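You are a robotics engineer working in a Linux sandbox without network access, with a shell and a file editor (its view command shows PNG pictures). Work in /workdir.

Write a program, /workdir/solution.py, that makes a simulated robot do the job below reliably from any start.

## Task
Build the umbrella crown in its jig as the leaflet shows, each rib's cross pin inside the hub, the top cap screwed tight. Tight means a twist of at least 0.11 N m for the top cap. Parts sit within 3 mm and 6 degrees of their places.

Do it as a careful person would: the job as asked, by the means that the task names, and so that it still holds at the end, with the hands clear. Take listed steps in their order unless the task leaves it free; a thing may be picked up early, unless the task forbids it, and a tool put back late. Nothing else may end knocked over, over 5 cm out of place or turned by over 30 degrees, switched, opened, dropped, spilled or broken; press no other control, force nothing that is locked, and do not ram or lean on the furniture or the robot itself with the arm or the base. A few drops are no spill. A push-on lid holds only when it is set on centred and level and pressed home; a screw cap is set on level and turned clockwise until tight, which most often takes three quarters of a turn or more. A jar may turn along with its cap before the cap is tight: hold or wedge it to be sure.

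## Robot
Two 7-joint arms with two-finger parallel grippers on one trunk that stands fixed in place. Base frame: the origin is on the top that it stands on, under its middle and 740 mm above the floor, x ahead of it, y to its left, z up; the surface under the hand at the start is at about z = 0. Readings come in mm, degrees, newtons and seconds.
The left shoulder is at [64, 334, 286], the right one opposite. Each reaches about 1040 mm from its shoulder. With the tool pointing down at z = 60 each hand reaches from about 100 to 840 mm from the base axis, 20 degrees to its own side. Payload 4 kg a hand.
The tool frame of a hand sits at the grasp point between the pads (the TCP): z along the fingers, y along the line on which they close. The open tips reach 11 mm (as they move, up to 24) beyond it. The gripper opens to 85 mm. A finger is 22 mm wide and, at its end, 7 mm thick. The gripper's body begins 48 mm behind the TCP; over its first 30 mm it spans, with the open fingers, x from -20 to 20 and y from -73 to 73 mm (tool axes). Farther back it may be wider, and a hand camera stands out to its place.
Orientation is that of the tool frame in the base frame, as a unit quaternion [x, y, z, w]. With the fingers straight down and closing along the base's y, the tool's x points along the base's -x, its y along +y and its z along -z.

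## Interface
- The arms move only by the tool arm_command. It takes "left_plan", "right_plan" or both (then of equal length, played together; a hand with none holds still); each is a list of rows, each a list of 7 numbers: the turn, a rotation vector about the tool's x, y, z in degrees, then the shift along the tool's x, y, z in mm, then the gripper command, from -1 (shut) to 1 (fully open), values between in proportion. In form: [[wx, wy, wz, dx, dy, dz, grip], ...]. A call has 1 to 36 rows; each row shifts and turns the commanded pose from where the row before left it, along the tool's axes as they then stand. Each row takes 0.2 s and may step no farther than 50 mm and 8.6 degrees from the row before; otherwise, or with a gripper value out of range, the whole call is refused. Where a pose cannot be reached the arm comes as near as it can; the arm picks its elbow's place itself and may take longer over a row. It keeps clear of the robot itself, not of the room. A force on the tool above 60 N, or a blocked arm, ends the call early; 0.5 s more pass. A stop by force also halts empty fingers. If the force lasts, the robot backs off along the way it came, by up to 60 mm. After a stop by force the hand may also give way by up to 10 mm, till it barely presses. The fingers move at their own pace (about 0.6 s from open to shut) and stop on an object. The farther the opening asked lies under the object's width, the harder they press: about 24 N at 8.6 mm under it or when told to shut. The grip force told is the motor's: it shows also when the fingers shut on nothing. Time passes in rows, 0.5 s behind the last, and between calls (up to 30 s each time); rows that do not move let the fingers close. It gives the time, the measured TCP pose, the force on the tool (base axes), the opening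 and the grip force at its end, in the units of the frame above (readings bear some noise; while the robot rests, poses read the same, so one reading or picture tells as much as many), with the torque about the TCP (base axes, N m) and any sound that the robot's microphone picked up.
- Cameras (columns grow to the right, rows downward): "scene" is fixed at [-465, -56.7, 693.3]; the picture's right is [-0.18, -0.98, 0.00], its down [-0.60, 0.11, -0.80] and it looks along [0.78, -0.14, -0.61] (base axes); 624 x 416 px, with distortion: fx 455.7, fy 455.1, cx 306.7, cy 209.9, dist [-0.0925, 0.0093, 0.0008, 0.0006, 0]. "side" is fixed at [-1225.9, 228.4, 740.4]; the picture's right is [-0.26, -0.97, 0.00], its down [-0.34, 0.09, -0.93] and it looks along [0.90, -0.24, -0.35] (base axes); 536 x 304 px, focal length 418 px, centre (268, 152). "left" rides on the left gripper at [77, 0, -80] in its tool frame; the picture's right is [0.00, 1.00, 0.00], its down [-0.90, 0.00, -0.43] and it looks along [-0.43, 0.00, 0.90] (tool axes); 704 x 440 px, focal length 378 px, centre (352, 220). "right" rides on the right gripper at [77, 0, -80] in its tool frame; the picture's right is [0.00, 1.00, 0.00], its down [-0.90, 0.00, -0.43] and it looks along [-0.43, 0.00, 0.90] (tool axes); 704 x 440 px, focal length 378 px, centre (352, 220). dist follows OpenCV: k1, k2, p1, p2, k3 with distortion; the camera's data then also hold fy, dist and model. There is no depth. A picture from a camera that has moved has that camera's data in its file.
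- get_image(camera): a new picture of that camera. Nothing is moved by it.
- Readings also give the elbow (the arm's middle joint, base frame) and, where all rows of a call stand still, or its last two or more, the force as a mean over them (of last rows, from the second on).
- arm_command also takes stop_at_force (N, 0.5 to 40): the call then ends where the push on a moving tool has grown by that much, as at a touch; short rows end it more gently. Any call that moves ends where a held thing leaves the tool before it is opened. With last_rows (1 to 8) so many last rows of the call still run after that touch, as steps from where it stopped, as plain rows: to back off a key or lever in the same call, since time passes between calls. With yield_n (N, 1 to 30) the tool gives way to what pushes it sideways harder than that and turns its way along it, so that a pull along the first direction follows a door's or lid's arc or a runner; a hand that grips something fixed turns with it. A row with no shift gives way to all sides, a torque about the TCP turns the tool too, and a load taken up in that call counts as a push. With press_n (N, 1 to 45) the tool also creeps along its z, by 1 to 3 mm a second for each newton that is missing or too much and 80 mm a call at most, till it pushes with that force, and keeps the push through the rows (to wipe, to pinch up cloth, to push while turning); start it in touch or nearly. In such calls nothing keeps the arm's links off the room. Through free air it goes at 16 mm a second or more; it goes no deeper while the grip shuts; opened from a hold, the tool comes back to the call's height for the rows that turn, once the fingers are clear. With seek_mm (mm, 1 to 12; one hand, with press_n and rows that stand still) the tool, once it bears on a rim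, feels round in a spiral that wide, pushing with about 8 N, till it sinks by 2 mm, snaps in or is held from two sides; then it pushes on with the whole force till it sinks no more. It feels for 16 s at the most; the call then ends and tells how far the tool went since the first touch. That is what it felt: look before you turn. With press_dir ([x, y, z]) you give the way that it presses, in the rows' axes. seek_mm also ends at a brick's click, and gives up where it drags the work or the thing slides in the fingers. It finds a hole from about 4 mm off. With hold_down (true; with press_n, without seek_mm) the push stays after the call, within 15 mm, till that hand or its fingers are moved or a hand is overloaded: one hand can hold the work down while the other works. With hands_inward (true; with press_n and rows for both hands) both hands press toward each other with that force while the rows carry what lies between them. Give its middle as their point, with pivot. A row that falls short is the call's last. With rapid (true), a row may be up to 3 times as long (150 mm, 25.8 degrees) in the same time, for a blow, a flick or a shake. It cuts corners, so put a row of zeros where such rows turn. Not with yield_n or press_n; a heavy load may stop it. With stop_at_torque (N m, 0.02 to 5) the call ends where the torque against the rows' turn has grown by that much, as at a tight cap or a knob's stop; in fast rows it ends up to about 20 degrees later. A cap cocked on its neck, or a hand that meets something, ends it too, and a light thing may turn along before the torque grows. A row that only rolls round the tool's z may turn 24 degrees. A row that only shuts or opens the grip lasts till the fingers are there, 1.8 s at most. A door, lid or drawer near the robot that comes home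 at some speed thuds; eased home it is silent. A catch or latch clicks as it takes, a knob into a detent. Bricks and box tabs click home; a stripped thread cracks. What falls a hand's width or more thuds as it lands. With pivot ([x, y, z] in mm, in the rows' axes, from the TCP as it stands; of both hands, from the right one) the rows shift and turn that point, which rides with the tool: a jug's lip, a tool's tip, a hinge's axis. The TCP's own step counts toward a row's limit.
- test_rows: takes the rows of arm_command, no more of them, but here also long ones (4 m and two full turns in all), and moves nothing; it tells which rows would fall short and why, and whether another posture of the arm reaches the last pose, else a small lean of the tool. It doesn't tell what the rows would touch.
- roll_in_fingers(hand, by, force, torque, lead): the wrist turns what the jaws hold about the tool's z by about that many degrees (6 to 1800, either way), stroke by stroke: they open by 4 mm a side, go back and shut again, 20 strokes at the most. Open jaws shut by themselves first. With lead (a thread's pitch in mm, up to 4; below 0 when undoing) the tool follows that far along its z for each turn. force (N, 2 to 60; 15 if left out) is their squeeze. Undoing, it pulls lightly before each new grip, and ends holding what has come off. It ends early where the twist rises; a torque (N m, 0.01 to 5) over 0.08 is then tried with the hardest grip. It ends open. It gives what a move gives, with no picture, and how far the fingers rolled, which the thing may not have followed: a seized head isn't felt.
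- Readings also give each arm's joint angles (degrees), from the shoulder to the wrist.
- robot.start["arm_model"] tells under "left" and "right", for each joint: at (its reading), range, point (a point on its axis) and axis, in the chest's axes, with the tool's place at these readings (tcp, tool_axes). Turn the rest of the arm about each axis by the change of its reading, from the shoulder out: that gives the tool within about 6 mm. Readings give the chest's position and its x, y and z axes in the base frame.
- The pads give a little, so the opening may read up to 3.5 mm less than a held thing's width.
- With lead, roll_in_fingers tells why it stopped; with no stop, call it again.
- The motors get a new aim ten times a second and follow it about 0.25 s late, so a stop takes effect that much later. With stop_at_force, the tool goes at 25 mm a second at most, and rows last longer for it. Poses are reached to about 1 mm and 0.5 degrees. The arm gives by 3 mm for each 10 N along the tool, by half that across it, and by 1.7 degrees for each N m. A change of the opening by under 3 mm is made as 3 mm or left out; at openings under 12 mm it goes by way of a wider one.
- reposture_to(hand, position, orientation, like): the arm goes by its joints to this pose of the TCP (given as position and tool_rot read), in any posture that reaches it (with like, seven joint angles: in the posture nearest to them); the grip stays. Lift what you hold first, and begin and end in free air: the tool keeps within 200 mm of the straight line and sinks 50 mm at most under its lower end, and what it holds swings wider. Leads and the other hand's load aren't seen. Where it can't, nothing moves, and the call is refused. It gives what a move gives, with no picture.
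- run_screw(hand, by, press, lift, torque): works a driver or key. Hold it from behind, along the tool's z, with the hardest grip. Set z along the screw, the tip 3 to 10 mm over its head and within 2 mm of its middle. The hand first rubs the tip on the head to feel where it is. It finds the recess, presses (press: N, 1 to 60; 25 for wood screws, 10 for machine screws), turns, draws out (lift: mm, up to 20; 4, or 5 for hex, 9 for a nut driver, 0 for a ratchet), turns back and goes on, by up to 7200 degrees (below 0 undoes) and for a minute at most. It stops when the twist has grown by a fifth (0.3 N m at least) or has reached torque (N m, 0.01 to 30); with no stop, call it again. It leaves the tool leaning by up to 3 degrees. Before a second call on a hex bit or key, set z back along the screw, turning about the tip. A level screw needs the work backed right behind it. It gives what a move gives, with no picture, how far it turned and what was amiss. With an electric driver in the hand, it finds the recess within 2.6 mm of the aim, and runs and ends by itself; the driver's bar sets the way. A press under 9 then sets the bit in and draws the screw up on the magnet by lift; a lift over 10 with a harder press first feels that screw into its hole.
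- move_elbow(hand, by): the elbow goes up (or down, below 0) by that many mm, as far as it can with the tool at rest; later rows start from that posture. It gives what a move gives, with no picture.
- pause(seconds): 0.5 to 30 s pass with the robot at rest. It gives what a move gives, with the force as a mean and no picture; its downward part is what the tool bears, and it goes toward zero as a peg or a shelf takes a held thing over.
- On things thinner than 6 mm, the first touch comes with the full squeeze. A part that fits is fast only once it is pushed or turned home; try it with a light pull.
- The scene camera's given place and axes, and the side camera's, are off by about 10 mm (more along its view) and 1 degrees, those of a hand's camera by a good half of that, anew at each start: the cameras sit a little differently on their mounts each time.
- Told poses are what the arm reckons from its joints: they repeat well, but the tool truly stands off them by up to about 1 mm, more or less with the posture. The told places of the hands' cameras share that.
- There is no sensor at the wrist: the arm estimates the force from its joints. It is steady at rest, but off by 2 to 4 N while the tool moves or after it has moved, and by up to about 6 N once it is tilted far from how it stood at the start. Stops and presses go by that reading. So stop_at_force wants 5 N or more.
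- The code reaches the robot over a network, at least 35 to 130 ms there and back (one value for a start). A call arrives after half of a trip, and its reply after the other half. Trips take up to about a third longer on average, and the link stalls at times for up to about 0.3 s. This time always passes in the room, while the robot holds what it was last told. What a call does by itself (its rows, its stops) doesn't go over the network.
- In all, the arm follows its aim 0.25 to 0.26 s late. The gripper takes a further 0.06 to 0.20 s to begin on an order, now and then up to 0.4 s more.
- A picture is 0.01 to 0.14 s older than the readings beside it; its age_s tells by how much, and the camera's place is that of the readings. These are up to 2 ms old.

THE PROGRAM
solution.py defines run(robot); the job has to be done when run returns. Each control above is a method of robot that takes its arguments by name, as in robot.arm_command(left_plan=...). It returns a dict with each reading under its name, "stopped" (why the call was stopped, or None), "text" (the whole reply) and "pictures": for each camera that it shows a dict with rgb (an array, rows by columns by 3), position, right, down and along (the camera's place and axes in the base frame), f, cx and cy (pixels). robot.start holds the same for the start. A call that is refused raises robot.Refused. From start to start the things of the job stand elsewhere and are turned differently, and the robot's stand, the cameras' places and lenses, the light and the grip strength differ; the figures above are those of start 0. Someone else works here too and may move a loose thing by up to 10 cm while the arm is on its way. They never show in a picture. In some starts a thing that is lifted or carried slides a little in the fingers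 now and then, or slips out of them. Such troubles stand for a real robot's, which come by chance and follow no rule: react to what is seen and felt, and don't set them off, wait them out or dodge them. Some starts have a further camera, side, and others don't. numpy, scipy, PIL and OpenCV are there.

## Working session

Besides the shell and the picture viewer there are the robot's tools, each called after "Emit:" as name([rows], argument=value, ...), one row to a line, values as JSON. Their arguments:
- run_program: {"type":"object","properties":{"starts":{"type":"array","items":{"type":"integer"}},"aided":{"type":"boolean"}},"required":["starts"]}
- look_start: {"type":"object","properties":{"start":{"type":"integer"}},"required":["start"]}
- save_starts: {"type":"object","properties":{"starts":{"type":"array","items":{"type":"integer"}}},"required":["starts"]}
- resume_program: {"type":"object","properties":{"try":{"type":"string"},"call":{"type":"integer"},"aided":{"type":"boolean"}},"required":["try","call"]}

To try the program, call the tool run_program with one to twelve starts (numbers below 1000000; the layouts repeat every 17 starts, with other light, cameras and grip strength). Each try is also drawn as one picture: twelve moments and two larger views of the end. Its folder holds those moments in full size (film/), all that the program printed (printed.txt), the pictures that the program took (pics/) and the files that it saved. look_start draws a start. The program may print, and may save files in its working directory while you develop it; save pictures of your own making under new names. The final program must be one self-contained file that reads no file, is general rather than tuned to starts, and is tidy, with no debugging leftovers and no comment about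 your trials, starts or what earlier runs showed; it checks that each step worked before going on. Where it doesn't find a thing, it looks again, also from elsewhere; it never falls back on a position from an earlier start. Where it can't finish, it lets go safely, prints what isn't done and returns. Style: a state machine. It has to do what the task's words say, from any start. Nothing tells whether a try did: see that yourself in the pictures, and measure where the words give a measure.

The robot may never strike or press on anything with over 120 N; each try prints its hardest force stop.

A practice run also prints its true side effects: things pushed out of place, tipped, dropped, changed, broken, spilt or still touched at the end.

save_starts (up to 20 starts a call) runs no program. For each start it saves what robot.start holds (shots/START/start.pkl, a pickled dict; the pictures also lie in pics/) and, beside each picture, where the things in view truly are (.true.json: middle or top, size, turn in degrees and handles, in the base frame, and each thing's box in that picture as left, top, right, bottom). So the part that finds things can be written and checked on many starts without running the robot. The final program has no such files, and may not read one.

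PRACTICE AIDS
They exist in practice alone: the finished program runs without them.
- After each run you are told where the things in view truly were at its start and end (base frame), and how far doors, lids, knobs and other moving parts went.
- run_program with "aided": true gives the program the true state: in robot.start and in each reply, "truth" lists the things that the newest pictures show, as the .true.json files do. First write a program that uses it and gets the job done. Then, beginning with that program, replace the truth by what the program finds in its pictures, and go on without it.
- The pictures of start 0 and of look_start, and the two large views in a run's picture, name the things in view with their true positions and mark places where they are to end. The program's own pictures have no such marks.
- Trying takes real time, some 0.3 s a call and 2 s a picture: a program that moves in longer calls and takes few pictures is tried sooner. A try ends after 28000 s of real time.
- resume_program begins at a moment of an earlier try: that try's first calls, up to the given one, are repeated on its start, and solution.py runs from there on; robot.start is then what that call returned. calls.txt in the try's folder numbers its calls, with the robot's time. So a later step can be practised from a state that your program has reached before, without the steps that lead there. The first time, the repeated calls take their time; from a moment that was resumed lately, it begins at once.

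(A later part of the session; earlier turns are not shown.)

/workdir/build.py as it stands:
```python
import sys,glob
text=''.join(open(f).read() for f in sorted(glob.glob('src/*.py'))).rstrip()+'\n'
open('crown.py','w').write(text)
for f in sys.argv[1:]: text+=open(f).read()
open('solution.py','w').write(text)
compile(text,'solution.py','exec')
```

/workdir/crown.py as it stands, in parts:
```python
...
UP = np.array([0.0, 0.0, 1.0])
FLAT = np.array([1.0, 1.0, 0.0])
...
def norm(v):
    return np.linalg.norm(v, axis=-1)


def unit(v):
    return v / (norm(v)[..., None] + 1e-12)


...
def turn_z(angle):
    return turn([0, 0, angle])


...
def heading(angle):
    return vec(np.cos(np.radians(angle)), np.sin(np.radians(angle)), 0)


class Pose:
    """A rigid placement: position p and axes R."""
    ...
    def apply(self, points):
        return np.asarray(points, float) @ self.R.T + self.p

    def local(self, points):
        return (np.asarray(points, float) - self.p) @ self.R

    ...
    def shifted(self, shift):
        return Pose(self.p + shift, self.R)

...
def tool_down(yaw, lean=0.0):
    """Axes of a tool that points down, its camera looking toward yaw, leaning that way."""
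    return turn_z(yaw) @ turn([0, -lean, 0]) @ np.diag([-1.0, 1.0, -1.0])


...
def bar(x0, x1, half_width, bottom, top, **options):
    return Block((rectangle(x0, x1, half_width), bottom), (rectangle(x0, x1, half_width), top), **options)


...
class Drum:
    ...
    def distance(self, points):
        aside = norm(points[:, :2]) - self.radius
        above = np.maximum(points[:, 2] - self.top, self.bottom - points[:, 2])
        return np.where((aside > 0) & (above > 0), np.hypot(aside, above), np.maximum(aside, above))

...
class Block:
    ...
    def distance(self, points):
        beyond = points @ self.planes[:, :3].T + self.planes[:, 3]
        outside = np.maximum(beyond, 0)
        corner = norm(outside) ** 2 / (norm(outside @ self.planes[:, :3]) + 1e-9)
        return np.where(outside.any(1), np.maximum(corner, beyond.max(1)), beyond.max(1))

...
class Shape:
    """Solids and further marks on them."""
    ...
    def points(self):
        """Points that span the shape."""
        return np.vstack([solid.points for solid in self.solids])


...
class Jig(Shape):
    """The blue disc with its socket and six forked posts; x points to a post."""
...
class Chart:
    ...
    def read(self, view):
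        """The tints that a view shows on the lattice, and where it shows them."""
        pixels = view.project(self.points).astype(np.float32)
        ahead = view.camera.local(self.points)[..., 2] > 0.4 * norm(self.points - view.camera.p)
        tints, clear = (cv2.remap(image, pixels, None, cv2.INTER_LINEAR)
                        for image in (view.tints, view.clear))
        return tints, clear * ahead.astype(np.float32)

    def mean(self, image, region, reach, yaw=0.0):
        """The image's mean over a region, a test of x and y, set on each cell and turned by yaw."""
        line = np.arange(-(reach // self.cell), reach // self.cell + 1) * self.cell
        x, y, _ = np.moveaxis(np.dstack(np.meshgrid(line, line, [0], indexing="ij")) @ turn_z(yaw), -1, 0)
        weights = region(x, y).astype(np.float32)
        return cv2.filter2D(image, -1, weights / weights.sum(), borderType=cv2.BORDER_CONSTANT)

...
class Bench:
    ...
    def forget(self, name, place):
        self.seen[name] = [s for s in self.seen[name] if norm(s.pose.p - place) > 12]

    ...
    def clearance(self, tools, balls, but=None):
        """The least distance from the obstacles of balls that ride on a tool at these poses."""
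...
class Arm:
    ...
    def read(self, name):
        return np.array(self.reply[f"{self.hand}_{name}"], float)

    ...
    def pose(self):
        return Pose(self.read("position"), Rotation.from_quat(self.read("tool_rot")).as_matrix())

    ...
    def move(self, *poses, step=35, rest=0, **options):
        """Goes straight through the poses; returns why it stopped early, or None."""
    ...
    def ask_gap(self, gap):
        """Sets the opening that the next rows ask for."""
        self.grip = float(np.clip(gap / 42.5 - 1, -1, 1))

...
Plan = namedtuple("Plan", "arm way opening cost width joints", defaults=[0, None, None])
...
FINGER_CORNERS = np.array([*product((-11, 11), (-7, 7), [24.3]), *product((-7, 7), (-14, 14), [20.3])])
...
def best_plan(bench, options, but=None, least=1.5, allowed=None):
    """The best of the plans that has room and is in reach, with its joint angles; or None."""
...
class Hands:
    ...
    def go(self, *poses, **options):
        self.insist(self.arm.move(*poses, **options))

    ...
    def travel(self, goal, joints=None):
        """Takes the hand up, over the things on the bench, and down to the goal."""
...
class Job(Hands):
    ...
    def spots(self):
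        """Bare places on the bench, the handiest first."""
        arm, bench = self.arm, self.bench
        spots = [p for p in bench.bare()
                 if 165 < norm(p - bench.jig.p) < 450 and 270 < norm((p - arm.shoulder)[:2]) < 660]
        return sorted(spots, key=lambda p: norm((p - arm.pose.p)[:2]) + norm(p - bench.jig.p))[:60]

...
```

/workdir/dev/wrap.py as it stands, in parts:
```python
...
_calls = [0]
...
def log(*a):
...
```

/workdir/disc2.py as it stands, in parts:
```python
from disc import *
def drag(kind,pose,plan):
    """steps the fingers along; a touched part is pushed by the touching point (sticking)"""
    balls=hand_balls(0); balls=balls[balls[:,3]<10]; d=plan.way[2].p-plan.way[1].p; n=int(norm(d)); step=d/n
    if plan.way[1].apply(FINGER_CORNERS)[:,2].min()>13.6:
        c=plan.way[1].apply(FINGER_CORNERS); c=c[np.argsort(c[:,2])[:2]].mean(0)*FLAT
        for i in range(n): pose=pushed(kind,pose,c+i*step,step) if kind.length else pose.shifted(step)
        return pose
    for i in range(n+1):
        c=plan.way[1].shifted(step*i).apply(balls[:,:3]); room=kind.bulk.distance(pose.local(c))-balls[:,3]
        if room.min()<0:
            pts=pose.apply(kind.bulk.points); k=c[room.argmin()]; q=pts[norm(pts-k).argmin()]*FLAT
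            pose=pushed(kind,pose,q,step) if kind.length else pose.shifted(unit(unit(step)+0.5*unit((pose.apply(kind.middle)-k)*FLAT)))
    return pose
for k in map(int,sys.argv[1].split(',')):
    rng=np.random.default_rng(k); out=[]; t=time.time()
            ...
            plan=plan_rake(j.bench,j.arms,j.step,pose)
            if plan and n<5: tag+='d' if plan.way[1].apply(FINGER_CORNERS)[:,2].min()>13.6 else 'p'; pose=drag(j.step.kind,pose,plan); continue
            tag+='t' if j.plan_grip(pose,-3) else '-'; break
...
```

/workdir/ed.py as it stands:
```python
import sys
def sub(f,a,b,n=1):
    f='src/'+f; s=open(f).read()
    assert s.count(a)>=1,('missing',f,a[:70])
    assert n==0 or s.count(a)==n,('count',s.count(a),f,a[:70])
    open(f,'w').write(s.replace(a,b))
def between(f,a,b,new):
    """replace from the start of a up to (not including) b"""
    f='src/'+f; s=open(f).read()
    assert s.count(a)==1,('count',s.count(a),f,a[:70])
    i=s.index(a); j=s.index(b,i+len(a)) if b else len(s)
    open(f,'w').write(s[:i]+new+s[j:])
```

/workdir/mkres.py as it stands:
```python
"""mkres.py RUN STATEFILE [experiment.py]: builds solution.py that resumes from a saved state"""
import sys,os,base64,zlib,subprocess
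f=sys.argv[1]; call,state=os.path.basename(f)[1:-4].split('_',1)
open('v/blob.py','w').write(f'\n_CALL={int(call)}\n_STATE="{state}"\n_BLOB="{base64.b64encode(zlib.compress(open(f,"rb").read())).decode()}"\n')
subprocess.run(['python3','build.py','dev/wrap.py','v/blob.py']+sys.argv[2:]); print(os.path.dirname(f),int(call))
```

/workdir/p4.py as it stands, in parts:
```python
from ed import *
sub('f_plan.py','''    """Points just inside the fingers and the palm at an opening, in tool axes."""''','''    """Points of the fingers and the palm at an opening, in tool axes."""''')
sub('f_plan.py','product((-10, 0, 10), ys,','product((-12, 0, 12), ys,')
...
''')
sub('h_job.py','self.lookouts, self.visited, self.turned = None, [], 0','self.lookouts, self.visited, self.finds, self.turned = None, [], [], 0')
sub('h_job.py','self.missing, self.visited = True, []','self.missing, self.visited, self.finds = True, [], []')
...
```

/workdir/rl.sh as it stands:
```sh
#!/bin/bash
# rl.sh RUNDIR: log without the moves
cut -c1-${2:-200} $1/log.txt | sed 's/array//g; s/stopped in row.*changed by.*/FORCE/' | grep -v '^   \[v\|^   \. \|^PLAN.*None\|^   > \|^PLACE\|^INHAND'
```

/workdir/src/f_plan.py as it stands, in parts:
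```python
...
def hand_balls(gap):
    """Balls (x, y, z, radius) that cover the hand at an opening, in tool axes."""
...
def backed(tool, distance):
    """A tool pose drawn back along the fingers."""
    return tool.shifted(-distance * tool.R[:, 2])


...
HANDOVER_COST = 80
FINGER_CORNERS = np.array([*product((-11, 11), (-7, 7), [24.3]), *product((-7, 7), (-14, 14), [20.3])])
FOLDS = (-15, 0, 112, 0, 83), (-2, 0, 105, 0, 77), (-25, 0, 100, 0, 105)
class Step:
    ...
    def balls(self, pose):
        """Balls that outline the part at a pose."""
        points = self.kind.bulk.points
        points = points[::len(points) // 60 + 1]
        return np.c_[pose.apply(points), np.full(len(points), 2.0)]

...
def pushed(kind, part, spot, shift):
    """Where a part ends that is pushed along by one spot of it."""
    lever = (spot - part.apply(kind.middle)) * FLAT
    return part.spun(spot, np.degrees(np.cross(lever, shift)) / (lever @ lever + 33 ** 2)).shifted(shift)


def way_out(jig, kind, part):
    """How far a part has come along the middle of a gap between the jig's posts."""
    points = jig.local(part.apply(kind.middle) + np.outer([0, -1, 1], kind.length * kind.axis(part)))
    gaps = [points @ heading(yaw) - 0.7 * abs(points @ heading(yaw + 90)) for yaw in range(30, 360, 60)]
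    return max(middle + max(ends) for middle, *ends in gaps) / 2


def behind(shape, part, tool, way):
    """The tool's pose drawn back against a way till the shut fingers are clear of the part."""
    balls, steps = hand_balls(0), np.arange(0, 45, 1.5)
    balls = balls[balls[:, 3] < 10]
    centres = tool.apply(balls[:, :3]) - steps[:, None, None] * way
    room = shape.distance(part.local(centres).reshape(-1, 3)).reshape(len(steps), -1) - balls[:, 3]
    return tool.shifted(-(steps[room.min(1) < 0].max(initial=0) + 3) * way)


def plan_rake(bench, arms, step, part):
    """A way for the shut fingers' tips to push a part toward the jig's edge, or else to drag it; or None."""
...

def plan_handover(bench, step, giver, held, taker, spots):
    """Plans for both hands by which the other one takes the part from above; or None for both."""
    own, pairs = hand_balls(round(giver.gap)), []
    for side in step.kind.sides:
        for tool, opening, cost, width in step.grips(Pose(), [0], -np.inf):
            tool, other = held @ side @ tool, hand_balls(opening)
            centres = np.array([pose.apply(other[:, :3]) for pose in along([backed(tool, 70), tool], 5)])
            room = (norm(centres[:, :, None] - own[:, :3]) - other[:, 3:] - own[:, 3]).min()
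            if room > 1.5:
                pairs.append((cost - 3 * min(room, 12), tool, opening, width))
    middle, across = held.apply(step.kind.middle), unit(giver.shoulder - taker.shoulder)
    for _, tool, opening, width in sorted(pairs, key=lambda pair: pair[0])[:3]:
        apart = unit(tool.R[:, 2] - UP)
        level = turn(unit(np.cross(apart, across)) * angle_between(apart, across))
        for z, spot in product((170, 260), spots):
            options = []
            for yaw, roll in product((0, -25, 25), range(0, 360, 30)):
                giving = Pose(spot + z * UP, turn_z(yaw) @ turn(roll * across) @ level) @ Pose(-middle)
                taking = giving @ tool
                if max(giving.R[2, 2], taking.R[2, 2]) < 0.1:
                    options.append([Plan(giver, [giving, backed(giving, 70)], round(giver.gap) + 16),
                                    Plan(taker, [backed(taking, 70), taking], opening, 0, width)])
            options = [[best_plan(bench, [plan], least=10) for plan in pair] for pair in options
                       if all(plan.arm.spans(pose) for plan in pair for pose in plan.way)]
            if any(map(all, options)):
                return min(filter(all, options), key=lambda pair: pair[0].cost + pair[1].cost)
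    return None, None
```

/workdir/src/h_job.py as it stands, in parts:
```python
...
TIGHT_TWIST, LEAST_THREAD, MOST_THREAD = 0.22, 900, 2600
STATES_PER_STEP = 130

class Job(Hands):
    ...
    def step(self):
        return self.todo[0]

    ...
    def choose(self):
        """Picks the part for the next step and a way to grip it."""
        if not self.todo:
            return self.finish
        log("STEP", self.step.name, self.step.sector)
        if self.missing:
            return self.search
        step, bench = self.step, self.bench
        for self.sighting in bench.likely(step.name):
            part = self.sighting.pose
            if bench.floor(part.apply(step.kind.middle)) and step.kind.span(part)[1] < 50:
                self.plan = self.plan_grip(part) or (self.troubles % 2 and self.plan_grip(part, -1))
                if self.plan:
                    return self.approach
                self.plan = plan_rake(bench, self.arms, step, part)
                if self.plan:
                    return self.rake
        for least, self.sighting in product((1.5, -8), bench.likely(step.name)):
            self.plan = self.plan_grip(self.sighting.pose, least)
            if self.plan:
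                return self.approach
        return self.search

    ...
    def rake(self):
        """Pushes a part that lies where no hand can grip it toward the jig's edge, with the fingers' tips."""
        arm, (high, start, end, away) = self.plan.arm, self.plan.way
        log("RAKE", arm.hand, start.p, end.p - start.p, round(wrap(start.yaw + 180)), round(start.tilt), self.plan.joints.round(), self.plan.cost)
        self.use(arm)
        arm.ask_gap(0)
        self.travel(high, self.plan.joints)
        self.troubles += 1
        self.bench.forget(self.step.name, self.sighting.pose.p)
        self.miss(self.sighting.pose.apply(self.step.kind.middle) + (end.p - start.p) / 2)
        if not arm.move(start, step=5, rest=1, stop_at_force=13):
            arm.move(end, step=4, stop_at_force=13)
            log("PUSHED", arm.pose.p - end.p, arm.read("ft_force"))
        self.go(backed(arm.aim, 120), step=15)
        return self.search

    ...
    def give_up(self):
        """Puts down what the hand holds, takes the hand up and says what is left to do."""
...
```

View /workdir/v/a.png

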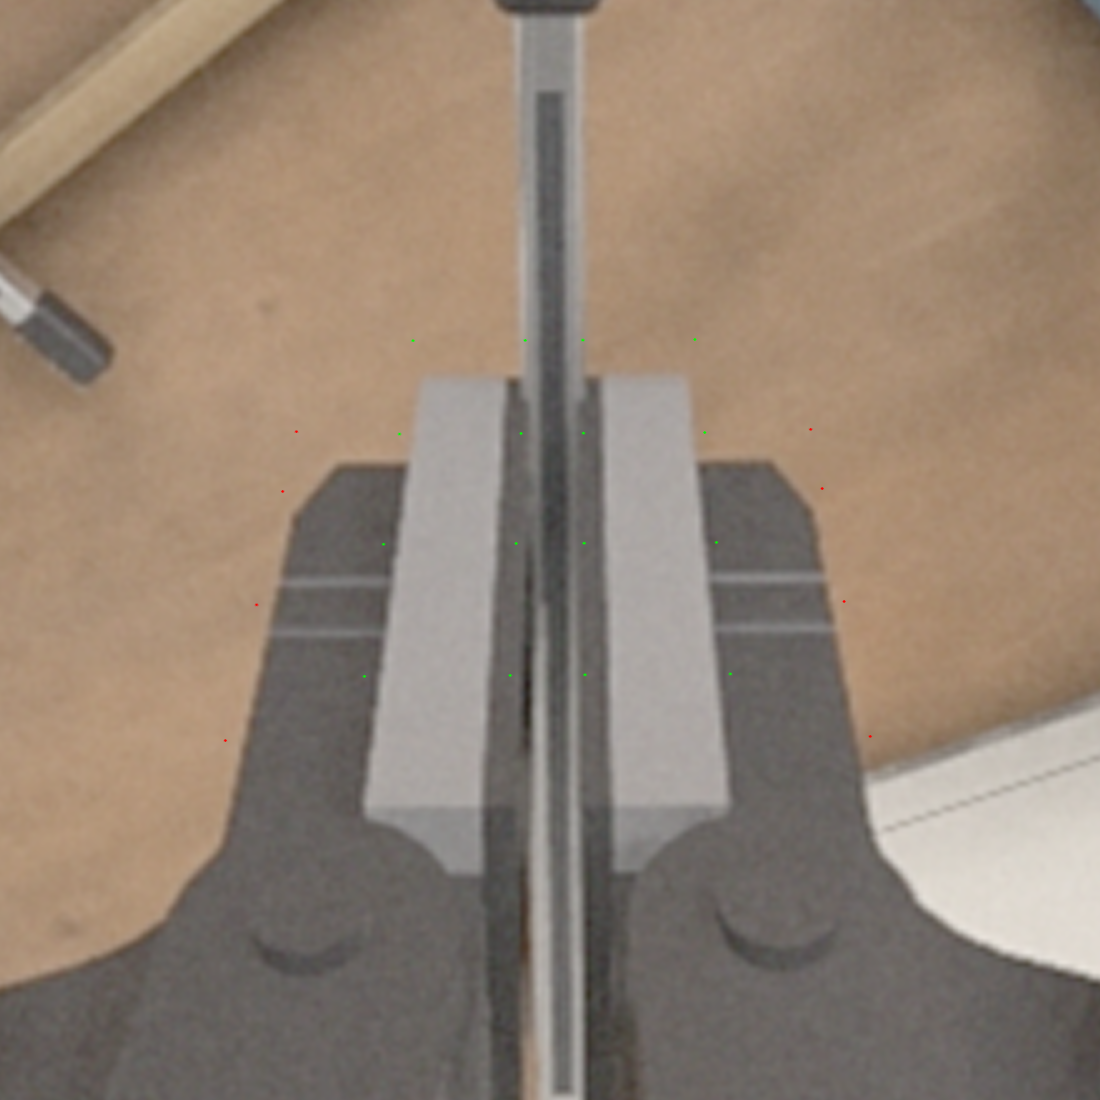

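```bash
cd /workdir && python3 - <<'E'
from ed import *
sub('f_plan.py','FINGER_CORNERS = np.array([*product((-11, 11), (-7, 7), [24.3]), *product((-7, 7), (-14, 14), [20.3])])','FINGER_CORNERS = np.array([*product((-11, 11), (-7, 7), [24.3])])')
sub('h_job.py','''        self.troubles += 1
        self.bench.forget(self.step.name, self.sighting.pose.p)
''','''        self.troubles += 1
        arm.failures.append(away)
        self.bench.forget(self.step.name, self.sighting.pose.p)
''')
sub('h_job.py','''                self.plan = plan_rake(bench, self.arms, step, part)
''','''                self.plan = self.troubles < MOST_RAKES and plan_rake(bench, self.arms, step, part)
''')
sub('h_job.py','STATES_PER_STEP = 130','STATES_PER_STEP, MOST_RAKES = 130, 12')
E
cat > dev/exp3.py <<'E'

def experiment(job, robot):
    job.finds = []
    job.troubles = 2
    n = len(job.todo)
    state = job.choose
    while state and len(job.todo) == n and _calls[0] < _CALL + 150:
        log("STATE", state, job)
        job.patience -= 1
        try: state = state() if job.patience else job.give_up()
        except (Trouble, job.arm.robot.Refused, ValueError) as trouble:
            log("TROUBLE", trouble); state = job.recover if job.patience > 0 else None
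E
python3 mkres.py runs/030_start370/s0203_choose.pkl dev/exp3.py
```

```text
runs/030_start370 203
```

Emit:
resume_program(try="runs/030_start370", call=203)

```text
start 370: the program ran to its end; ended at 1106 s after 162 calls; force stops 0; side effects: none; picture: runs/034_start370/film.png
truly, at the start (base frame, mm): umbrella shaft middle [302.0, 253.0, 65.0], turned -112.0 degrees; black runner middle [407.0, 218.0, 16.0], turned -124.0 degrees; buffer spring middle [127.0, 420.0, 10.0], turned -116.0 degrees; slotted hub middle [283.0, 448.0, 10.0], turned -131.0 degrees; brass lock plate middle [175.0, 170.0, 5.0], turned -82.0 degrees; red washer middle [258.0, 342.0, 3.0], turned 120.0 degrees; umbrella rib middle [260.0, -67.0, 15.0], turned 10.0 degrees; umbrella rib middle [265.0, -97.0, 15.0], turned 8.0 degrees; umbrella rib middle [270.0, -126.0, 15.0], turned 9.0 degrees; umbrella rib middle [275.0, -156.0, 15.0], turned 11.0 degrees; umbrella rib middle [280.0, -186.0, 15.0], turned 9.0 degrees; umbrella rib middle [284.0, -215.0, 15.0], turned 8.0 degrees; top cap middle [408.0, 276.0, 9.0], turned -17.0 degrees; crown leaflet middle [577.0, 96.0, 133.0], turned -96.0 degrees; shaft stand middle [302.0, 253.0, 13.0], turned -112.0 degrees; rib rest middle [269.0, -142.0, 6.0], turned -81.0 degrees
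truly, at the end (base frame, mm): umbrella shaft middle [330.0, 105.0, 71.0], turned -90.0 degrees; black runner middle [330.0, 105.0, 50.0], turned -121.0 degrees; buffer spring middle [330.0, 105.0, 76.0], turned 141.0 degrees; slotted hub middle [330.0, 105.0, 98.0], turned -151.0 degrees; brass lock plate middle [175.0, 170.0, 5.0], turned -82.0 degrees; red washer middle [258.0, 342.0, 3.0], turned 120.0 degrees; umbrella rib middle [386.0, 137.0, 106.0], turned 30.0 degrees; umbrella rib middle [330.0, 169.0, 106.0], turned 90.0 degrees; umbrella rib middle [306.0, 75.0, 15.0], turned 115.0 degrees; umbrella rib middle [275.0, -156.0, 15.0], turned 11.0 degrees; umbrella rib middle [280.0, -186.0, 15.0], turned 9.0 degrees; umbrella rib middle [284.0, -215.0, 15.0], turned 8.0 degrees; top cap middle [408.0, 276.0, 9.0], turned -17.0 degrees; shaft stand middle [303.0, 253.0, 13.0], turned -112.0 degrees; crown leaflet middle [577.0, 96.0, 133.0], turned -96.0 degrees; rib rest middle [269.0, -142.0, 6.0], turned -81.0 degrees
```

```bash
cd /workdir && ./rl.sh runs/034_start370 150
```

```text
STEP rib 2
RAKE right [273.77 101.7   34.18] [-63.   0.   0.] -110 50 [ 91.  54. -15.  83.  52.  85. -59.] -45.01041780088343
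CAL right [1.66 1.14 4.13 0.11 0.59 0.3 ] [329.99 105.49   0.  ] 29.99877064602554 0.9013721638133327
WAY None
WAY None
WAY [([ 59.,  -2.,   0., 105.,   0.,  77.,  87.]), ([ 92.,  -2.,   0., 105.,   0.,  77., -42.]), ([ 92.,  40., -15.,  74.,  49., 100., 
PUSHED [0.83 0.7  0.02] [-1.9  1.3 -0.2]
SEARCH [246.29  75.95   0.  ] [([308.5, 76.0, 11.9], 0, 0.82, 0.8), ([308.5, 76.0, 11.9], 0, 0.82, 0.8), ([308.6, 76.0, 11.7], 0, 0.81, 0.8), ([308.3,
STEP rib 2
RAKE left [308.04  45.28  35.88] [-45.96 -38.57   0.  ] -50 50 [ 90.  48.   0.  96.  37.  77. 117.] -33.10633482366533
PUSHED [-0.48 -0.12  0.12] [-2.7  0.2 -1.5]
SEARCH [285.55  56.74   0.  ] [([308.3, 75.6, 11.9], 0, 0.81, 0.72), ([308.3, 75.6, 11.9], 0, 0.81, 0.72), ([308.3, 75.6, 11.9], 0, 0.81, 0.72), ([308
STEP rib 2
RAKE left [313.83  45.77  38.36] [-45.96 -38.57   0.  ] 150 38 [ 77.  44.   0.  88.  26.  79. -59.] -25.55740804314657
PUSHED [-0.36 -0.41  0.54] [ 0.1 -0.7 -0.8]
SEARCH [285.28  56.36   0.  ] [([307.4, 75.6, 12.7], 0, 0.83, 0.74), ([307.5, 75.5, 11.9], 0, 0.81, 0.72), ([307.5, 75.6, 11.9], 0, 0.81, 0.72), ([332
STEP rib 2
RAKE left [302.52  45.1   33.89] [-45.96 -38.57   0.  ] 120 60 [ 90.  56. -15. 100.  51.  86. -77.] -22.804383040426398
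PUSHED [ 0.24 -1.04  1.31] [-2.9  1.2 -1.5]
SEARCH [284.43  56.27   0.  ] [([307.5, 75.7, 11.9], 0, 0.85, 0.73), ([307.5, 75.7, 11.9], 0, 0.85, 0.73), ([307.5, 75.7, 11.9], 0, 0.84, 0.73), ([307
STEP rib 2
RAKE left [307.    44.92  35.88] [-45.96 -38.57   0.  ] -50 50 [ 90.  48.   0.  96.  37.  77. 117.] -3.0447887421483824
PUSHED [-0.24 -0.45  0.32] [-2.   0.7 -0.9]
SEARCH [284.51  56.38   0.  ] [([306.7, 74.5, 11.9], 0, 0.84, 0.73), ([306.7, 74.5, 11.9], 0, 0.84, 0.73), ([306.7, 74.5, 11.9], 0, 0.84, 0.72), ([311
STEP rib 2
RAKE left [310.93  45.6   38.36] [-30.   -51.96   0.  ] -40 38 [ 80.  41.   0.  95.  29.  73. 123.] -22.68894775195421
PUSHED [-0.43  0.36 -0.06] [-0.7  1.4 -1.2]
SEARCH [291.7   48.53   0.  ] [([306.8, 74.6, 11.9], 0, 0.83, 0.71), ([306.8, 74.6, 11.9], 0, 0.83, 0.71), ([306.8, 74.7, 11.9], 0, 0.83, 0.71), ([306
STEP rib 2
RAKE left [312.38  44.73  38.36] [-45.96 -38.57   0.  ] 150 38 [ 77.  44.   0.  88.  25.  79. -59.] -2.5109152808438027
PUSHED [-0.61 -0.16 -0.06] [-0.4 -0.1  0.1]
SEARCH [283.83  55.31   0.  ] [([306.5, 74.9, 11.9], 0, 0.84, 0.71), ([306.5, 74.9, 11.9], 0, 0.84, 0.71), ([306.5, 74.9, 11.9], 0, 0.84, 0.7), ([306.
STEP rib 2
RAKE left [304.58  46.15  35.88] [-33.83 -12.31   0.  ] -60 50 [ 95.  45.   0. 106.  42.  70. 115.] 4.634249167868485
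PUSHED [-0.05 -0.04 -0.18] [-2.2  0.4 -0.9]
CHECK rib [ 0.39 -0.09  0.  ] -1.2 0.1 781
SEARCH [289.62  68.74   0.  ] [([305.8, 74.7, 11.9], 0, 0.79, 0.72), ([305.8, 74.7, 11.9], 0, 0.79, 0.72), ([305.8, 74.7, 11.9], 0, 0.79, 0.72), ([314
```

```bash
cd /workdir && grep -B2 "^PUSHED" runs/034_start370/log.txt | sed 's/array//g' | cut -c1-150
```

```text
   . r t462.2 aim [273.77 101.7   34.18] y-110 t50 err [-0.67  0.7   1.42] F[-2.   3.9  3.5] g0.0 q[ 86  59  -9  92  58  70 -64]  
   . r t466.0 aim [210.77 101.7   34.18] y-110 t50 err [0.83 0.7  0.02] F[-1.9  1.3 -0.2] g0.0 q[ 91  60 -11  91  54  74 -66]  
PUSHED [0.83 0.7  0.02] [-1.9  1.3 -0.2]
--
   . l t546.9 aim [308.04  45.28  35.88] y-50 t50 err [ 0.16 -0.18  0.12] F[-2.7 -0.6 -1.7] g0.0 q[ 82  54   2 107  47  61 109]  
   . l t550.7 aim [262.08   6.72  35.88] y-50 t50 err [-0.48 -0.12  0.12] F[-2.7  0.2 -1.5] g0.0 q[ 87  56  -1 100  42  67 110]  
PUSHED [-0.48 -0.12  0.12] [-2.7  0.2 -1.5]
--
   . l t634.6 aim [313.83  45.77  38.36] y150 t38 err [-0.13 -0.27  0.14] F[-1.6 -1.1  0.5] g0.0 q[ 73  50   4 100  30  60 -62]  
   . l t638.4 aim [267.86   7.21  38.36] y150 t38 err [-0.36 -0.41  0.54] F[ 0.1 -0.7 -0.8] g0.0 q[ 78  52   2  95  26  65 -65]  
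PUSHED [-0.36 -0.41  0.54] [ 0.1 -0.7 -0.8]
--
   . l t714.5 aim [302.52  45.1   33.89] y120 t60 err [ 0.38  0.2  -0.19] F[-2.6  0.1 -1.8] g0.0 q[ 83  60  -8 110  61  71 -84]  
   . l t718.3 aim [256.56   6.54  33.89] y120 t60 err [ 0.24 -1.04  1.31] F[-2.9  1.2 -1.5] g0.0 q[ 87  62 -11 102  56  77 -80]  
PUSHED [ 0.24 -1.04  1.31] [-2.9  1.2 -1.5]
--
   . l t804.6 aim [307.    44.92  35.88] y-50 t50 err [-0.1   0.28  0.12] F[-1.8  0.8  0.1] g0.0 q[ 82  54   1 107  47  61 109]  
   . l t808.4 aim [261.04   6.35  35.88] y-50 t50 err [-0.24 -0.45  0.32] F[-2.   0.7 -0.9] g0.0 q[ 87  56  -1 100  42  67 110]  
PUSHED [-0.24 -0.45  0.32] [-2.   0.7 -0.9]
--
   . l t886.7 aim [310.93  45.6   38.36] y-40 t38 err [-0.13  0.2   0.44] F[-0.8 -0.7  0.7] g0.0 q[ 76  48   3 106  36  54 118]  
   . l t890.3 aim [280.93  -6.36  38.36] y-40 t38 err [-0.43  0.36 -0.06] F[-0.7  1.4 -1.2] g0.0 q[ 79  51   1  97  32  62 119]  
PUSHED [-0.43  0.36 -0.06] [-0.7  1.4 -1.2]
--
   . l t976.2 aim [312.38  44.73  38.36] y150 t38 err [0.22 0.37 0.14] F[-1.6 -1.3  0.4] g0.0 q[ 73  50   3 101  30  60 -63]  
   . l t980.0 aim [266.41   6.16  38.36] y150 t38 err [-0.61 -0.16 -0.06] F[-0.4 -0.1  0.1] g0.0 q[ 78  52   1  95  27  65 -65]  
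PUSHED [-0.61 -0.16 -0.06] [-0.4 -0.1  0.1]
--
   . l t1066.0 aim [304.58  46.15  35.88] y-60 t50 err [-0.08  0.35  0.22] F[-1.1 -0.2 -0.7] g0.0 q[ 87  52   4 115  55  54 106]  
   . l t1068.4 aim [270.75  33.84  35.88] y-60 t50 err [-0.05 -0.04 -0.18] F[-2.2  0.4 -0.9] g0.0 q[ 90  53   1 112  52  57 106]  
PUSHED [-0.05 -0.04 -0.18] [-2.2  0.4 -0.9]
```

```bash
cd /workdir && cat > dev/exp4.py <<'E'

def experiment(job, robot):
    arm, bench = job.arm, job.bench
    arm.ask_gap(0)
    for lean, roll in ((0, 0), (25, 90), (38, 90), (50, 90), (60, 90), (50, 0)):
        options = []
        for spot in job.spots()[:12]:
            for yaw in range(0, 360, 30):
                R = tool_down(yaw, lean) @ turn_z(roll)
                corners = FINGER_CORNERS @ R.T
                tool = Pose(spot - corners[np.argsort(corners[:, 2])[:2]].mean(0), R)
                options.append(Plan(arm, [tool.shifted(90 * UP), tool.shifted(6 * UP)], 0, 0))
        plan = best_plan(bench, options, least=4)
        job.travel(plan.way[0], plan.joints)
        job.go(plan.way[1], step=15, rest=2)
        base = plan.way[1].shifted(-6 * UP)
        for dz in (0, -2, -4, -6):
            arm.move(base.shifted(dz * UP), step=2, rest=2, stop_at_force=14)
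            log("PROBE", lean, roll, dz, (arm.pose.p - base.p)[2], arm.read("ft_force"))
        job.go(plan.way[0], step=15)
E
python3 mkres.py runs/030_start370/s0203_choose.pkl dev/exp4.py
```

```text
runs/030_start370 203
```

Emit:
resume_program(try="runs/030_start370", call=203)

```text
start 370: the program ran to its end; ended at 455 s after 35 calls; force stops 0; side effects: none; picture: runs/035_start370/film.png
truly, at the start (base frame, mm): umbrella shaft middle [302.0, 253.0, 65.0], turned -112.0 degrees; black runner middle [407.0, 218.0, 16.0], turned -124.0 degrees; buffer spring middle [127.0, 420.0, 10.0], turned -116.0 degrees; slotted hub middle [283.0, 448.0, 10.0], turned -131.0 degrees; brass lock plate middle [175.0, 170.0, 5.0], turned -82.0 degrees; red washer middle [258.0, 342.0, 3.0], turned 120.0 degrees; umbrella rib middle [260.0, -67.0, 15.0], turned 10.0 degrees; umbrella rib middle [265.0, -97.0, 15.0], turned 8.0 degrees; umbrella rib middle [270.0, -126.0, 15.0], turned 9.0 degrees; umbrella rib middle [275.0, -156.0, 15.0], turned 11.0 degrees; umbrella rib middle [280.0, -186.0, 15.0], turned 9.0 degrees; umbrella rib middle [284.0, -215.0, 15.0], turned 8.0 degrees; top cap middle [408.0, 276.0, 9.0], turned -17.0 degrees; crown leaflet middle [577.0, 96.0, 133.0], turned -96.0 degrees; shaft stand middle [302.0, 253.0, 13.0], turned -112.0 degrees; rib rest middle [269.0, -142.0, 6.0], turned -81.0 degrees
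truly, at the end (base frame, mm): umbrella shaft middle [330.0, 105.0, 71.0], turned -90.0 degrees; black runner middle [330.0, 105.0, 50.0], turned -121.0 degrees; buffer spring middle [330.0, 105.0, 76.0], turned 141.0 degrees; slotted hub middle [330.0, 105.0, 98.0], turned -151.0 degrees; brass lock plate middle [175.0, 170.0, 5.0], turned -82.0 degrees; red washer middle [258.0, 342.0, 3.0], turned 120.0 degrees; umbrella rib middle [386.0, 137.0, 106.0], turned 30.0 degrees; umbrella rib middle [330.0, 169.0, 106.0], turned 90.0 degrees; umbrella rib middle [278.0, 76.0, 15.0], turned 119.0 degrees; umbrella rib middle [275.0, -156.0, 15.0], turned 11.0 degrees; umbrella rib middle [280.0, -186.0, 15.0], turned 9.0 degrees; umbrella rib middle [284.0, -215.0, 15.0], turned 8.0 degrees; top cap middle [408.0, 276.0, 9.0], turned -17.0 degrees; rib rest middle [269.0, -142.0, 6.0], turned -81.0 degrees; shaft stand middle [303.0, 253.0, 13.0], turned -112.0 degrees; crown leaflet middle [577.0, 96.0, 133.0], turned -96.0 degrees
EXC         ~~~~~~~~~~^^^^^^^^^^^^
  File "solution.py", line 2440, in experiment
    job.travel(plan.way[0], plan.joints)
               ^^^^^^^^
AttributeError: 'NoneType' object has no attribute 'way'
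```

```bash
cd /workdir && ./rl.sh runs/035_start370 150
```

```text
PROBE 0 0 0 -0.3000000000000007 [ 0.4 -0.1  2. ]
PROBE 0 0 -2 -0.5 [0.5 0.5 5. ]
PROBE 0 0 -4 -0.6000000000000014 [-0.5  0.6  7.5]
PROBE 0 0 -6 -0.6000000000000014 [-1.3  1.5 11.3]
PROBE 25 90 0 -0.18160705717549064 [-0.4 -0.6  1.1]
PROBE 25 90 -2 -1.5816070571754928 [-0.5 -1.   2.8]
PROBE 25 90 -4 -1.6816070571754906 [-1.1  0.   6. ]
PROBE 25 90 -6 -1.6816070571754906 [-2.3  0.9  9.7]
PROBE 38 90 0 -0.0582916399229525 [ 1.  -0.5  1.4]
PROBE 38 90 -2 -1.8582916399229497 [ 0.7 -0.6  1.6]
PROBE 38 90 -4 -2.0582916399229525 [ 0.7 -0.4  6. ]
PROBE 38 90 -6 -2.1582916399229504 [ 0.4  0.2 11.7]
PROBE 50 90 0 0.11794998278424984 [-0.6 -0.5  0.1]
PROBE 50 90 -2 -1.4820500172157516 [-0.9  0.7  1.4]
PROBE 50 90 -4 -1.4820500172157516 [-1.1  1.4  5.6]
PROBE 50 90 -6 -1.4820500172157516 [-1.3  2.2 10.2]
Traceback (most recent call last):
  File "solution.py", line 2418, in run
    if "experiment" in globals(): experiment(job, robot)
                                  ~~~~~~~~~~^^^^^^^^^^^^
  File "solution.py", line 2440, in experiment
    job.travel(plan.way[0], plan.joints)
               ^^^^^^^^
AttributeError: 'NoneType' object has no attribute 'way'
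```

```bash
cd /workdir && python3 - <<'E'
from ed import *
sub('f_plan.py','FINGER_CORNERS = np.array([*product((-11, 11), (-7, 7), [24.3])])','''FINGER_CORNERS = np.array([*product((-11, 11), (-5, 5), [24.3])])
SHUT_FINGERS = Shape(bar(-11, 11, 6, -14, 24.3, pitch=2.5), bar(-7, 7, 12, -14, 16, pitch=2.5))''')
between('f_plan.py','def behind(','def plan_handover(','''def behind(points, tool, way):
    """The tool's pose drawn back against a way till the shut fingers are clear of the points."""
    steps = np.arange(0, 45, 1.5)
    room = SHUT_FINGERS.distance(tool.local(points + steps[:, None, None] * way).reshape(-1, 3))
    return tool.shifted(-(steps[room.reshape(len(steps), -1).min(1) < 0].max(initial=0) + 3) * way)


def plan_rake(bench, arms, step, part):
    """A way to set the shut fingers' tips down behind a part and push it toward the jig's edge; or None."""
    kind, jig, options = step.kind, bench.jig, []
    outline, axis = part.apply(kind.shape.points), kind.axis(part)
    for offset in (-48, -24, 0, 24, 48) if kind.length else (0,):
        spot, tools = (part.apply(kind.middle) + offset * axis) * FLAT + (Jig.FLOOR + 1.2) * UP, []
        near = outline[norm(outline - spot) < 40]
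        for yaw, lean, roll in product(range(0, 360, 10), (10, 25, 38, 50, 60), (0, 90, 180, 270)):
            R = tool_down(yaw, lean) @ turn_z(roll)
            corners = FINGER_CORNERS @ R.T
            tool = Pose(spot - corners[np.argsort(corners[:, 2])[:2]].mean(0), R)
            if (lean < 20 or (spot - jig.p) @ heading(yaw) < 0) and bench.clearance([tool], hand_balls(0), part.p) > -5:
                tools.append(tool)
        for way in map(heading, range(0, 360, 20)):
            starts = []
            for length in (18, 36, 60) if not kind.length or abs(way @ axis) < 0.77 else ():
                places = [pushed(kind, part, spot, share * length * way) for share in (0.3, 0.6, 1)]
                gain = way_out(jig, kind, places[-1]) - way_out(jig, kind, part)
                if (gain < 6 or norm((places[-1].apply(kind.middle) - jig.p)[:2]) > Jig.RADIUS - 6
                        or bench.clearance(places, step.balls(Pose()) * [1, 1, 1, 0], part.p) < -1):
                    continue
                starts = starts or [behind(near[::len(near) // 80 + 1], tool, way) for tool in tools]
                for start, arm in product(starts, arms):
                    end = start.shifted((length + 3) * way)
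                    options.append(Plan(arm, [backed(start, 120), start, end, backed(end, 120)], 0, start.tilt / 6 - gain))
    return best_plan(bench, options, part.p, -3)


''')
E
python3 - <<'E'
s=open('/workdir/disc2.py').read()
a=s.index('def drag'); b=s.index('for k in map')
s=s[:a]+'''def drag(kind,pose,plan):
    d=plan.way[2].p-plan.way[1].p; n=int(norm(d)); step=d/n
    for i in range(n+1):
        t=plan.way[1].shifted(step*i); pts=pose.apply(kind.shape.points); room=SHUT_FINGERS.distance(t.local(pts))
        if room.min()<0:
            q=pts[room.argmin()]*FLAT
            pose=pushed(kind,pose,q,step) if kind.length else pose.shifted(unit(unit(step)+0.5*unit((pose.apply(kind.middle)-q)*FLAT)))
    return pose
'''+s[b:]
s=s.replace("tag+='d' if plan.way[1].apply(FINGER_CORNERS)[:,2].min()>13.6 else 'p';","tag+='p'; plan.arm.failures.append(plan.way[-1]);")
open('/workdir/disc2.py','w').write(s)
E
sed -i 's/_CALL + 150/_CALL + 110/' dev/exp3.py
python3 mkres.py runs/030_start370/s0203_choose.pkl dev/exp3.py; (timeout 550 python3 disc2.py 6 14 2>/tmp/e1 & timeout 550 python3 disc2.py 9 14 2>/tmp/e2; wait)
```

```text
runs/030_start370 203
9 rib 10 / 14 461 s 36pp- 53p+ 58p+ 61+ 69p- 75p+ 77p+ 80p- 81p- 86+ 88+ 88+ 89p+ 93p+
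```

Emit:
resume_program(try="runs/030_start370", call=203)

```text
start 370: the program ran to its end; ended at 802 s after 104 calls; force stops 0; side effects: none; picture: runs/036_start370/film.png
truly, at the start (base frame, mm): umbrella shaft middle [302.0, 253.0, 65.0], turned -112.0 degrees; black runner middle [407.0, 218.0, 16.0], turned -124.0 degrees; buffer spring middle [127.0, 420.0, 10.0], turned -116.0 degrees; slotted hub middle [283.0, 448.0, 10.0], turned -131.0 degrees; brass lock plate middle [175.0, 170.0, 5.0], turned -82.0 degrees; red washer middle [258.0, 342.0, 3.0], turned 120.0 degrees; umbrella rib middle [260.0, -67.0, 15.0], turned 10.0 degrees; umbrella rib middle [265.0, -97.0, 15.0], turned 8.0 degrees; umbrella rib middle [270.0, -126.0, 15.0], turned 9.0 degrees; umbrella rib middle [275.0, -156.0, 15.0], turned 11.0 degrees; umbrella rib middle [280.0, -186.0, 15.0], turned 9.0 degrees; umbrella rib middle [284.0, -215.0, 15.0], turned 8.0 degrees; top cap middle [408.0, 276.0, 9.0], turned -17.0 degrees; crown leaflet middle [577.0, 96.0, 133.0], turned -96.0 degrees; shaft stand middle [302.0, 253.0, 13.0], turned -112.0 degrees; rib rest middle [269.0, -142.0, 6.0], turned -81.0 degrees
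truly, at the end (base frame, mm): umbrella shaft middle [330.0, 105.0, 71.0], turned -90.0 degrees; black runner middle [330.0, 105.0, 50.0], turned -121.0 degrees; buffer spring middle [330.0, 105.0, 76.0], turned 141.0 degrees; slotted hub middle [330.0, 105.0, 98.0], turned -151.0 degrees; brass lock plate middle [175.0, 170.0, 5.0], turned -82.0 degrees; red washer middle [258.0, 342.0, 3.0], turned 120.0 degrees; umbrella rib middle [386.0, 137.0, 106.0], turned 30.0 degrees; umbrella rib middle [330.0, 169.0, 106.0], turned 90.0 degrees; umbrella rib middle [275.0, 137.0, 106.0], turned 150.0 degrees; umbrella rib middle [275.0, -156.0, 15.0], turned 11.0 degrees; umbrella rib middle [280.0, -186.0, 15.0], turned 9.0 degrees; umbrella rib middle [284.0, -215.0, 15.0], turned 8.0 degrees; top cap middle [408.0, 276.0, 9.0], turned -17.0 degrees; shaft stand middle [303.0, 253.0, 13.0], turned -112.0 degrees; crown leaflet middle [577.0, 96.0, 133.0], turned -96.0 degrees; rib rest middle [269.0, -142.0, 6.0], turned -81.0 degrees
```

```bash
cd /workdir && ./rl.sh runs/036_start370 150;  grep -B2 "^PUSHED" runs/036_start370/log.txt | sed 's/array//g' | cut -c1-150
```

```text
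STEP rib 2
RAKE left [302.62  43.91  35.43] [-31.5  -54.56   0.  ] -50 38 [ 85.  38.   0. 103.  33.  67. 124.] -42.49846696350118
PUSHED [-0.72  0.55  0.67] [-2.1  0.  -1.1]
SEARCH [262.04  48.67   0.  ] [([307.7, 77.1, 11.9], 0, 0.81, 0.72), ([307.7, 77.1, 11.9], 0, 0.81, 0.72), ([270.8, 161.5, 54.1], 90, 0.23, 0.36), ([2
STEP rib 2
RAKE left [325.38  58.13  32.65] [-16.09 -13.5    0.  ] -40 50 [ 84.  51.   0.  90.  34.  81. 118.] 23.296290274539743
PUSHED [0.3  0.47 1.35] [-0.3 -0.3  2.5]
CHECK rib [ 0.06 -0.22  0.  ] -0.5 0.12 764
SEARCH [299.62  70.35   0.  ] [([292.9, 65.5, 13.0], 0, 0.84, 0.71), ([293.0, 65.2, 11.9], 0, 0.85, 0.7), ([293.0, 65.2, 11.9], 0, 0.85, 0.7), ([293.0
STEP rib 2
RAKE left [311.29  45.82  35.43] [-48.26 -40.5    0.  ] 150 38 [ 77.  44.   0.  88.  25.  78. -59.] -32.425731413733644
PUSHED [ 1.17 -0.13  2.47] [0.4 1.2 4.3]
SEARCH [268.73  45.29   0.  ] [([262.8, 35.8, 11.9], 0, 0.85, 0.78), ([262.8, 35.8, 11.9], 0, 0.85, 0.78), ([262.8, 35.8, 11.9], 0, 0.85, 0.78), ([263
STEP rib 2
RAKE right [282.08 -11.47  39.04] [-19.73  -7.18   0.  ] 160 10 [ 66.  21.   0. 113.  14.  46. -96.] -9.130128283711205
CAL right [1.75 1.03 4.32 0.09 0.57 0.28] [329.89 105.52   0.  ] 30.02841468584039 0.8987265096465522
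PUSHED [0.25 0.06 0.26] [ 1.   3.  -1.9]
SEARCH [252.91  32.25   0.  ] [([259.1, 30.9, 11.9], 0, 0.85, 0.8), ([259.1, 30.9, 11.9], 0, 0.85, 0.8), ([259.1, 30.9, 11.9], 0, 0.85, 0.8), ([317.5,
STEP rib 2
PLAN True ('right', ([254.78,  -0.8 ,  37.04]), -98, 0, 14.7, 21, ([ 59.,  18.,   0., 109.,  -0.,  53.,  23.]))
REFIND []
NEAR [ 0.09 -0.15  0.  ] 0.0 0.89
PLAN True ('right', ([257.58,  18.86,  37.04]), -98, 0, 14.7, 7, ([ 60.,  21.,   0., 106.,  -0.,  54.,  22.]))
NEAR [0.05 0.04 0.  ] 0.0 0.93
GRIP 3.6 [ 0.06 -0.4   0.26]
HELD [12.42  0.   25.38] [-0.09  0.15  0.  ] 0.76
SEAT rib [-0.15  0.43 -0.43] FORCE
CHECK rib [-0.06 -0.4   0.  ] 0.2 0.88 186
   . l t421.4 aim [302.62  43.91  35.43] y-50 t38 err [0.18 0.19 0.07] F[-0.8  0.6 -0.8] g0.0 q[ 80  47   5 112  42  48 118]  
   . l t425.2 aim [271.12 -10.65  35.43] y-50 t38 err [-0.72  0.55  0.67] F[-2.1  0.  -1.1] g0.0 q[ 83  50   2 102  37  56 120]  
PUSHED [-0.72  0.55  0.67] [-2.1  0.  -1.1]
--
   . l t503.1 aim [325.38  58.13  32.65] y-40 t50 err [-0.08  0.27  0.05] F[-1.8  0.2 -1.1] g0.0 q[ 80  56   5 102  40  63 113]  
   . l t504.9 aim [309.3   44.63  32.65] y-40 t50 err [0.3  0.47 1.35] F[-0.3 -0.3  2.5] g0.0 q[ 81  56   4 100  38  65 113]  
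PUSHED [0.3  0.47 1.35] [-0.3 -0.3  2.5]
--
   . l t591.9 aim [311.29  45.82  35.43] y150 t38 err [ 0.21  0.38 -0.03] F[-1.8 -1.1  0.9] g0.0 q[ 73  50   4 101  30  59 -62]  
   . l t595.7 aim [263.03   5.33  35.43] y150 t38 err [ 1.17 -0.13  2.47] F[0.4 1.2 4.3] g0.0 q[ 78  52   1  95  27  66 -66]  
PUSHED [ 1.17 -0.13  2.47] [0.4 1.2 4.3]
--
   . r t711.7 aim [282.08 -11.47  39.04] y160 t10 err [-0.48 -0.23  0.26] F[ 0.1  1.4 -0.8] g0.0 q[ 66  36   4 119  18  26 -98]  
   . r t713.5 aim [262.35 -18.66  39.04] y160 t10 err [0.25 0.06 0.26] F[ 1.   3.  -1.9] g0.0 q[  69   34    5  122   18   24 -101]  
PUSHED [0.25 0.06 0.26] [ 1.   3.  -1.9]
```

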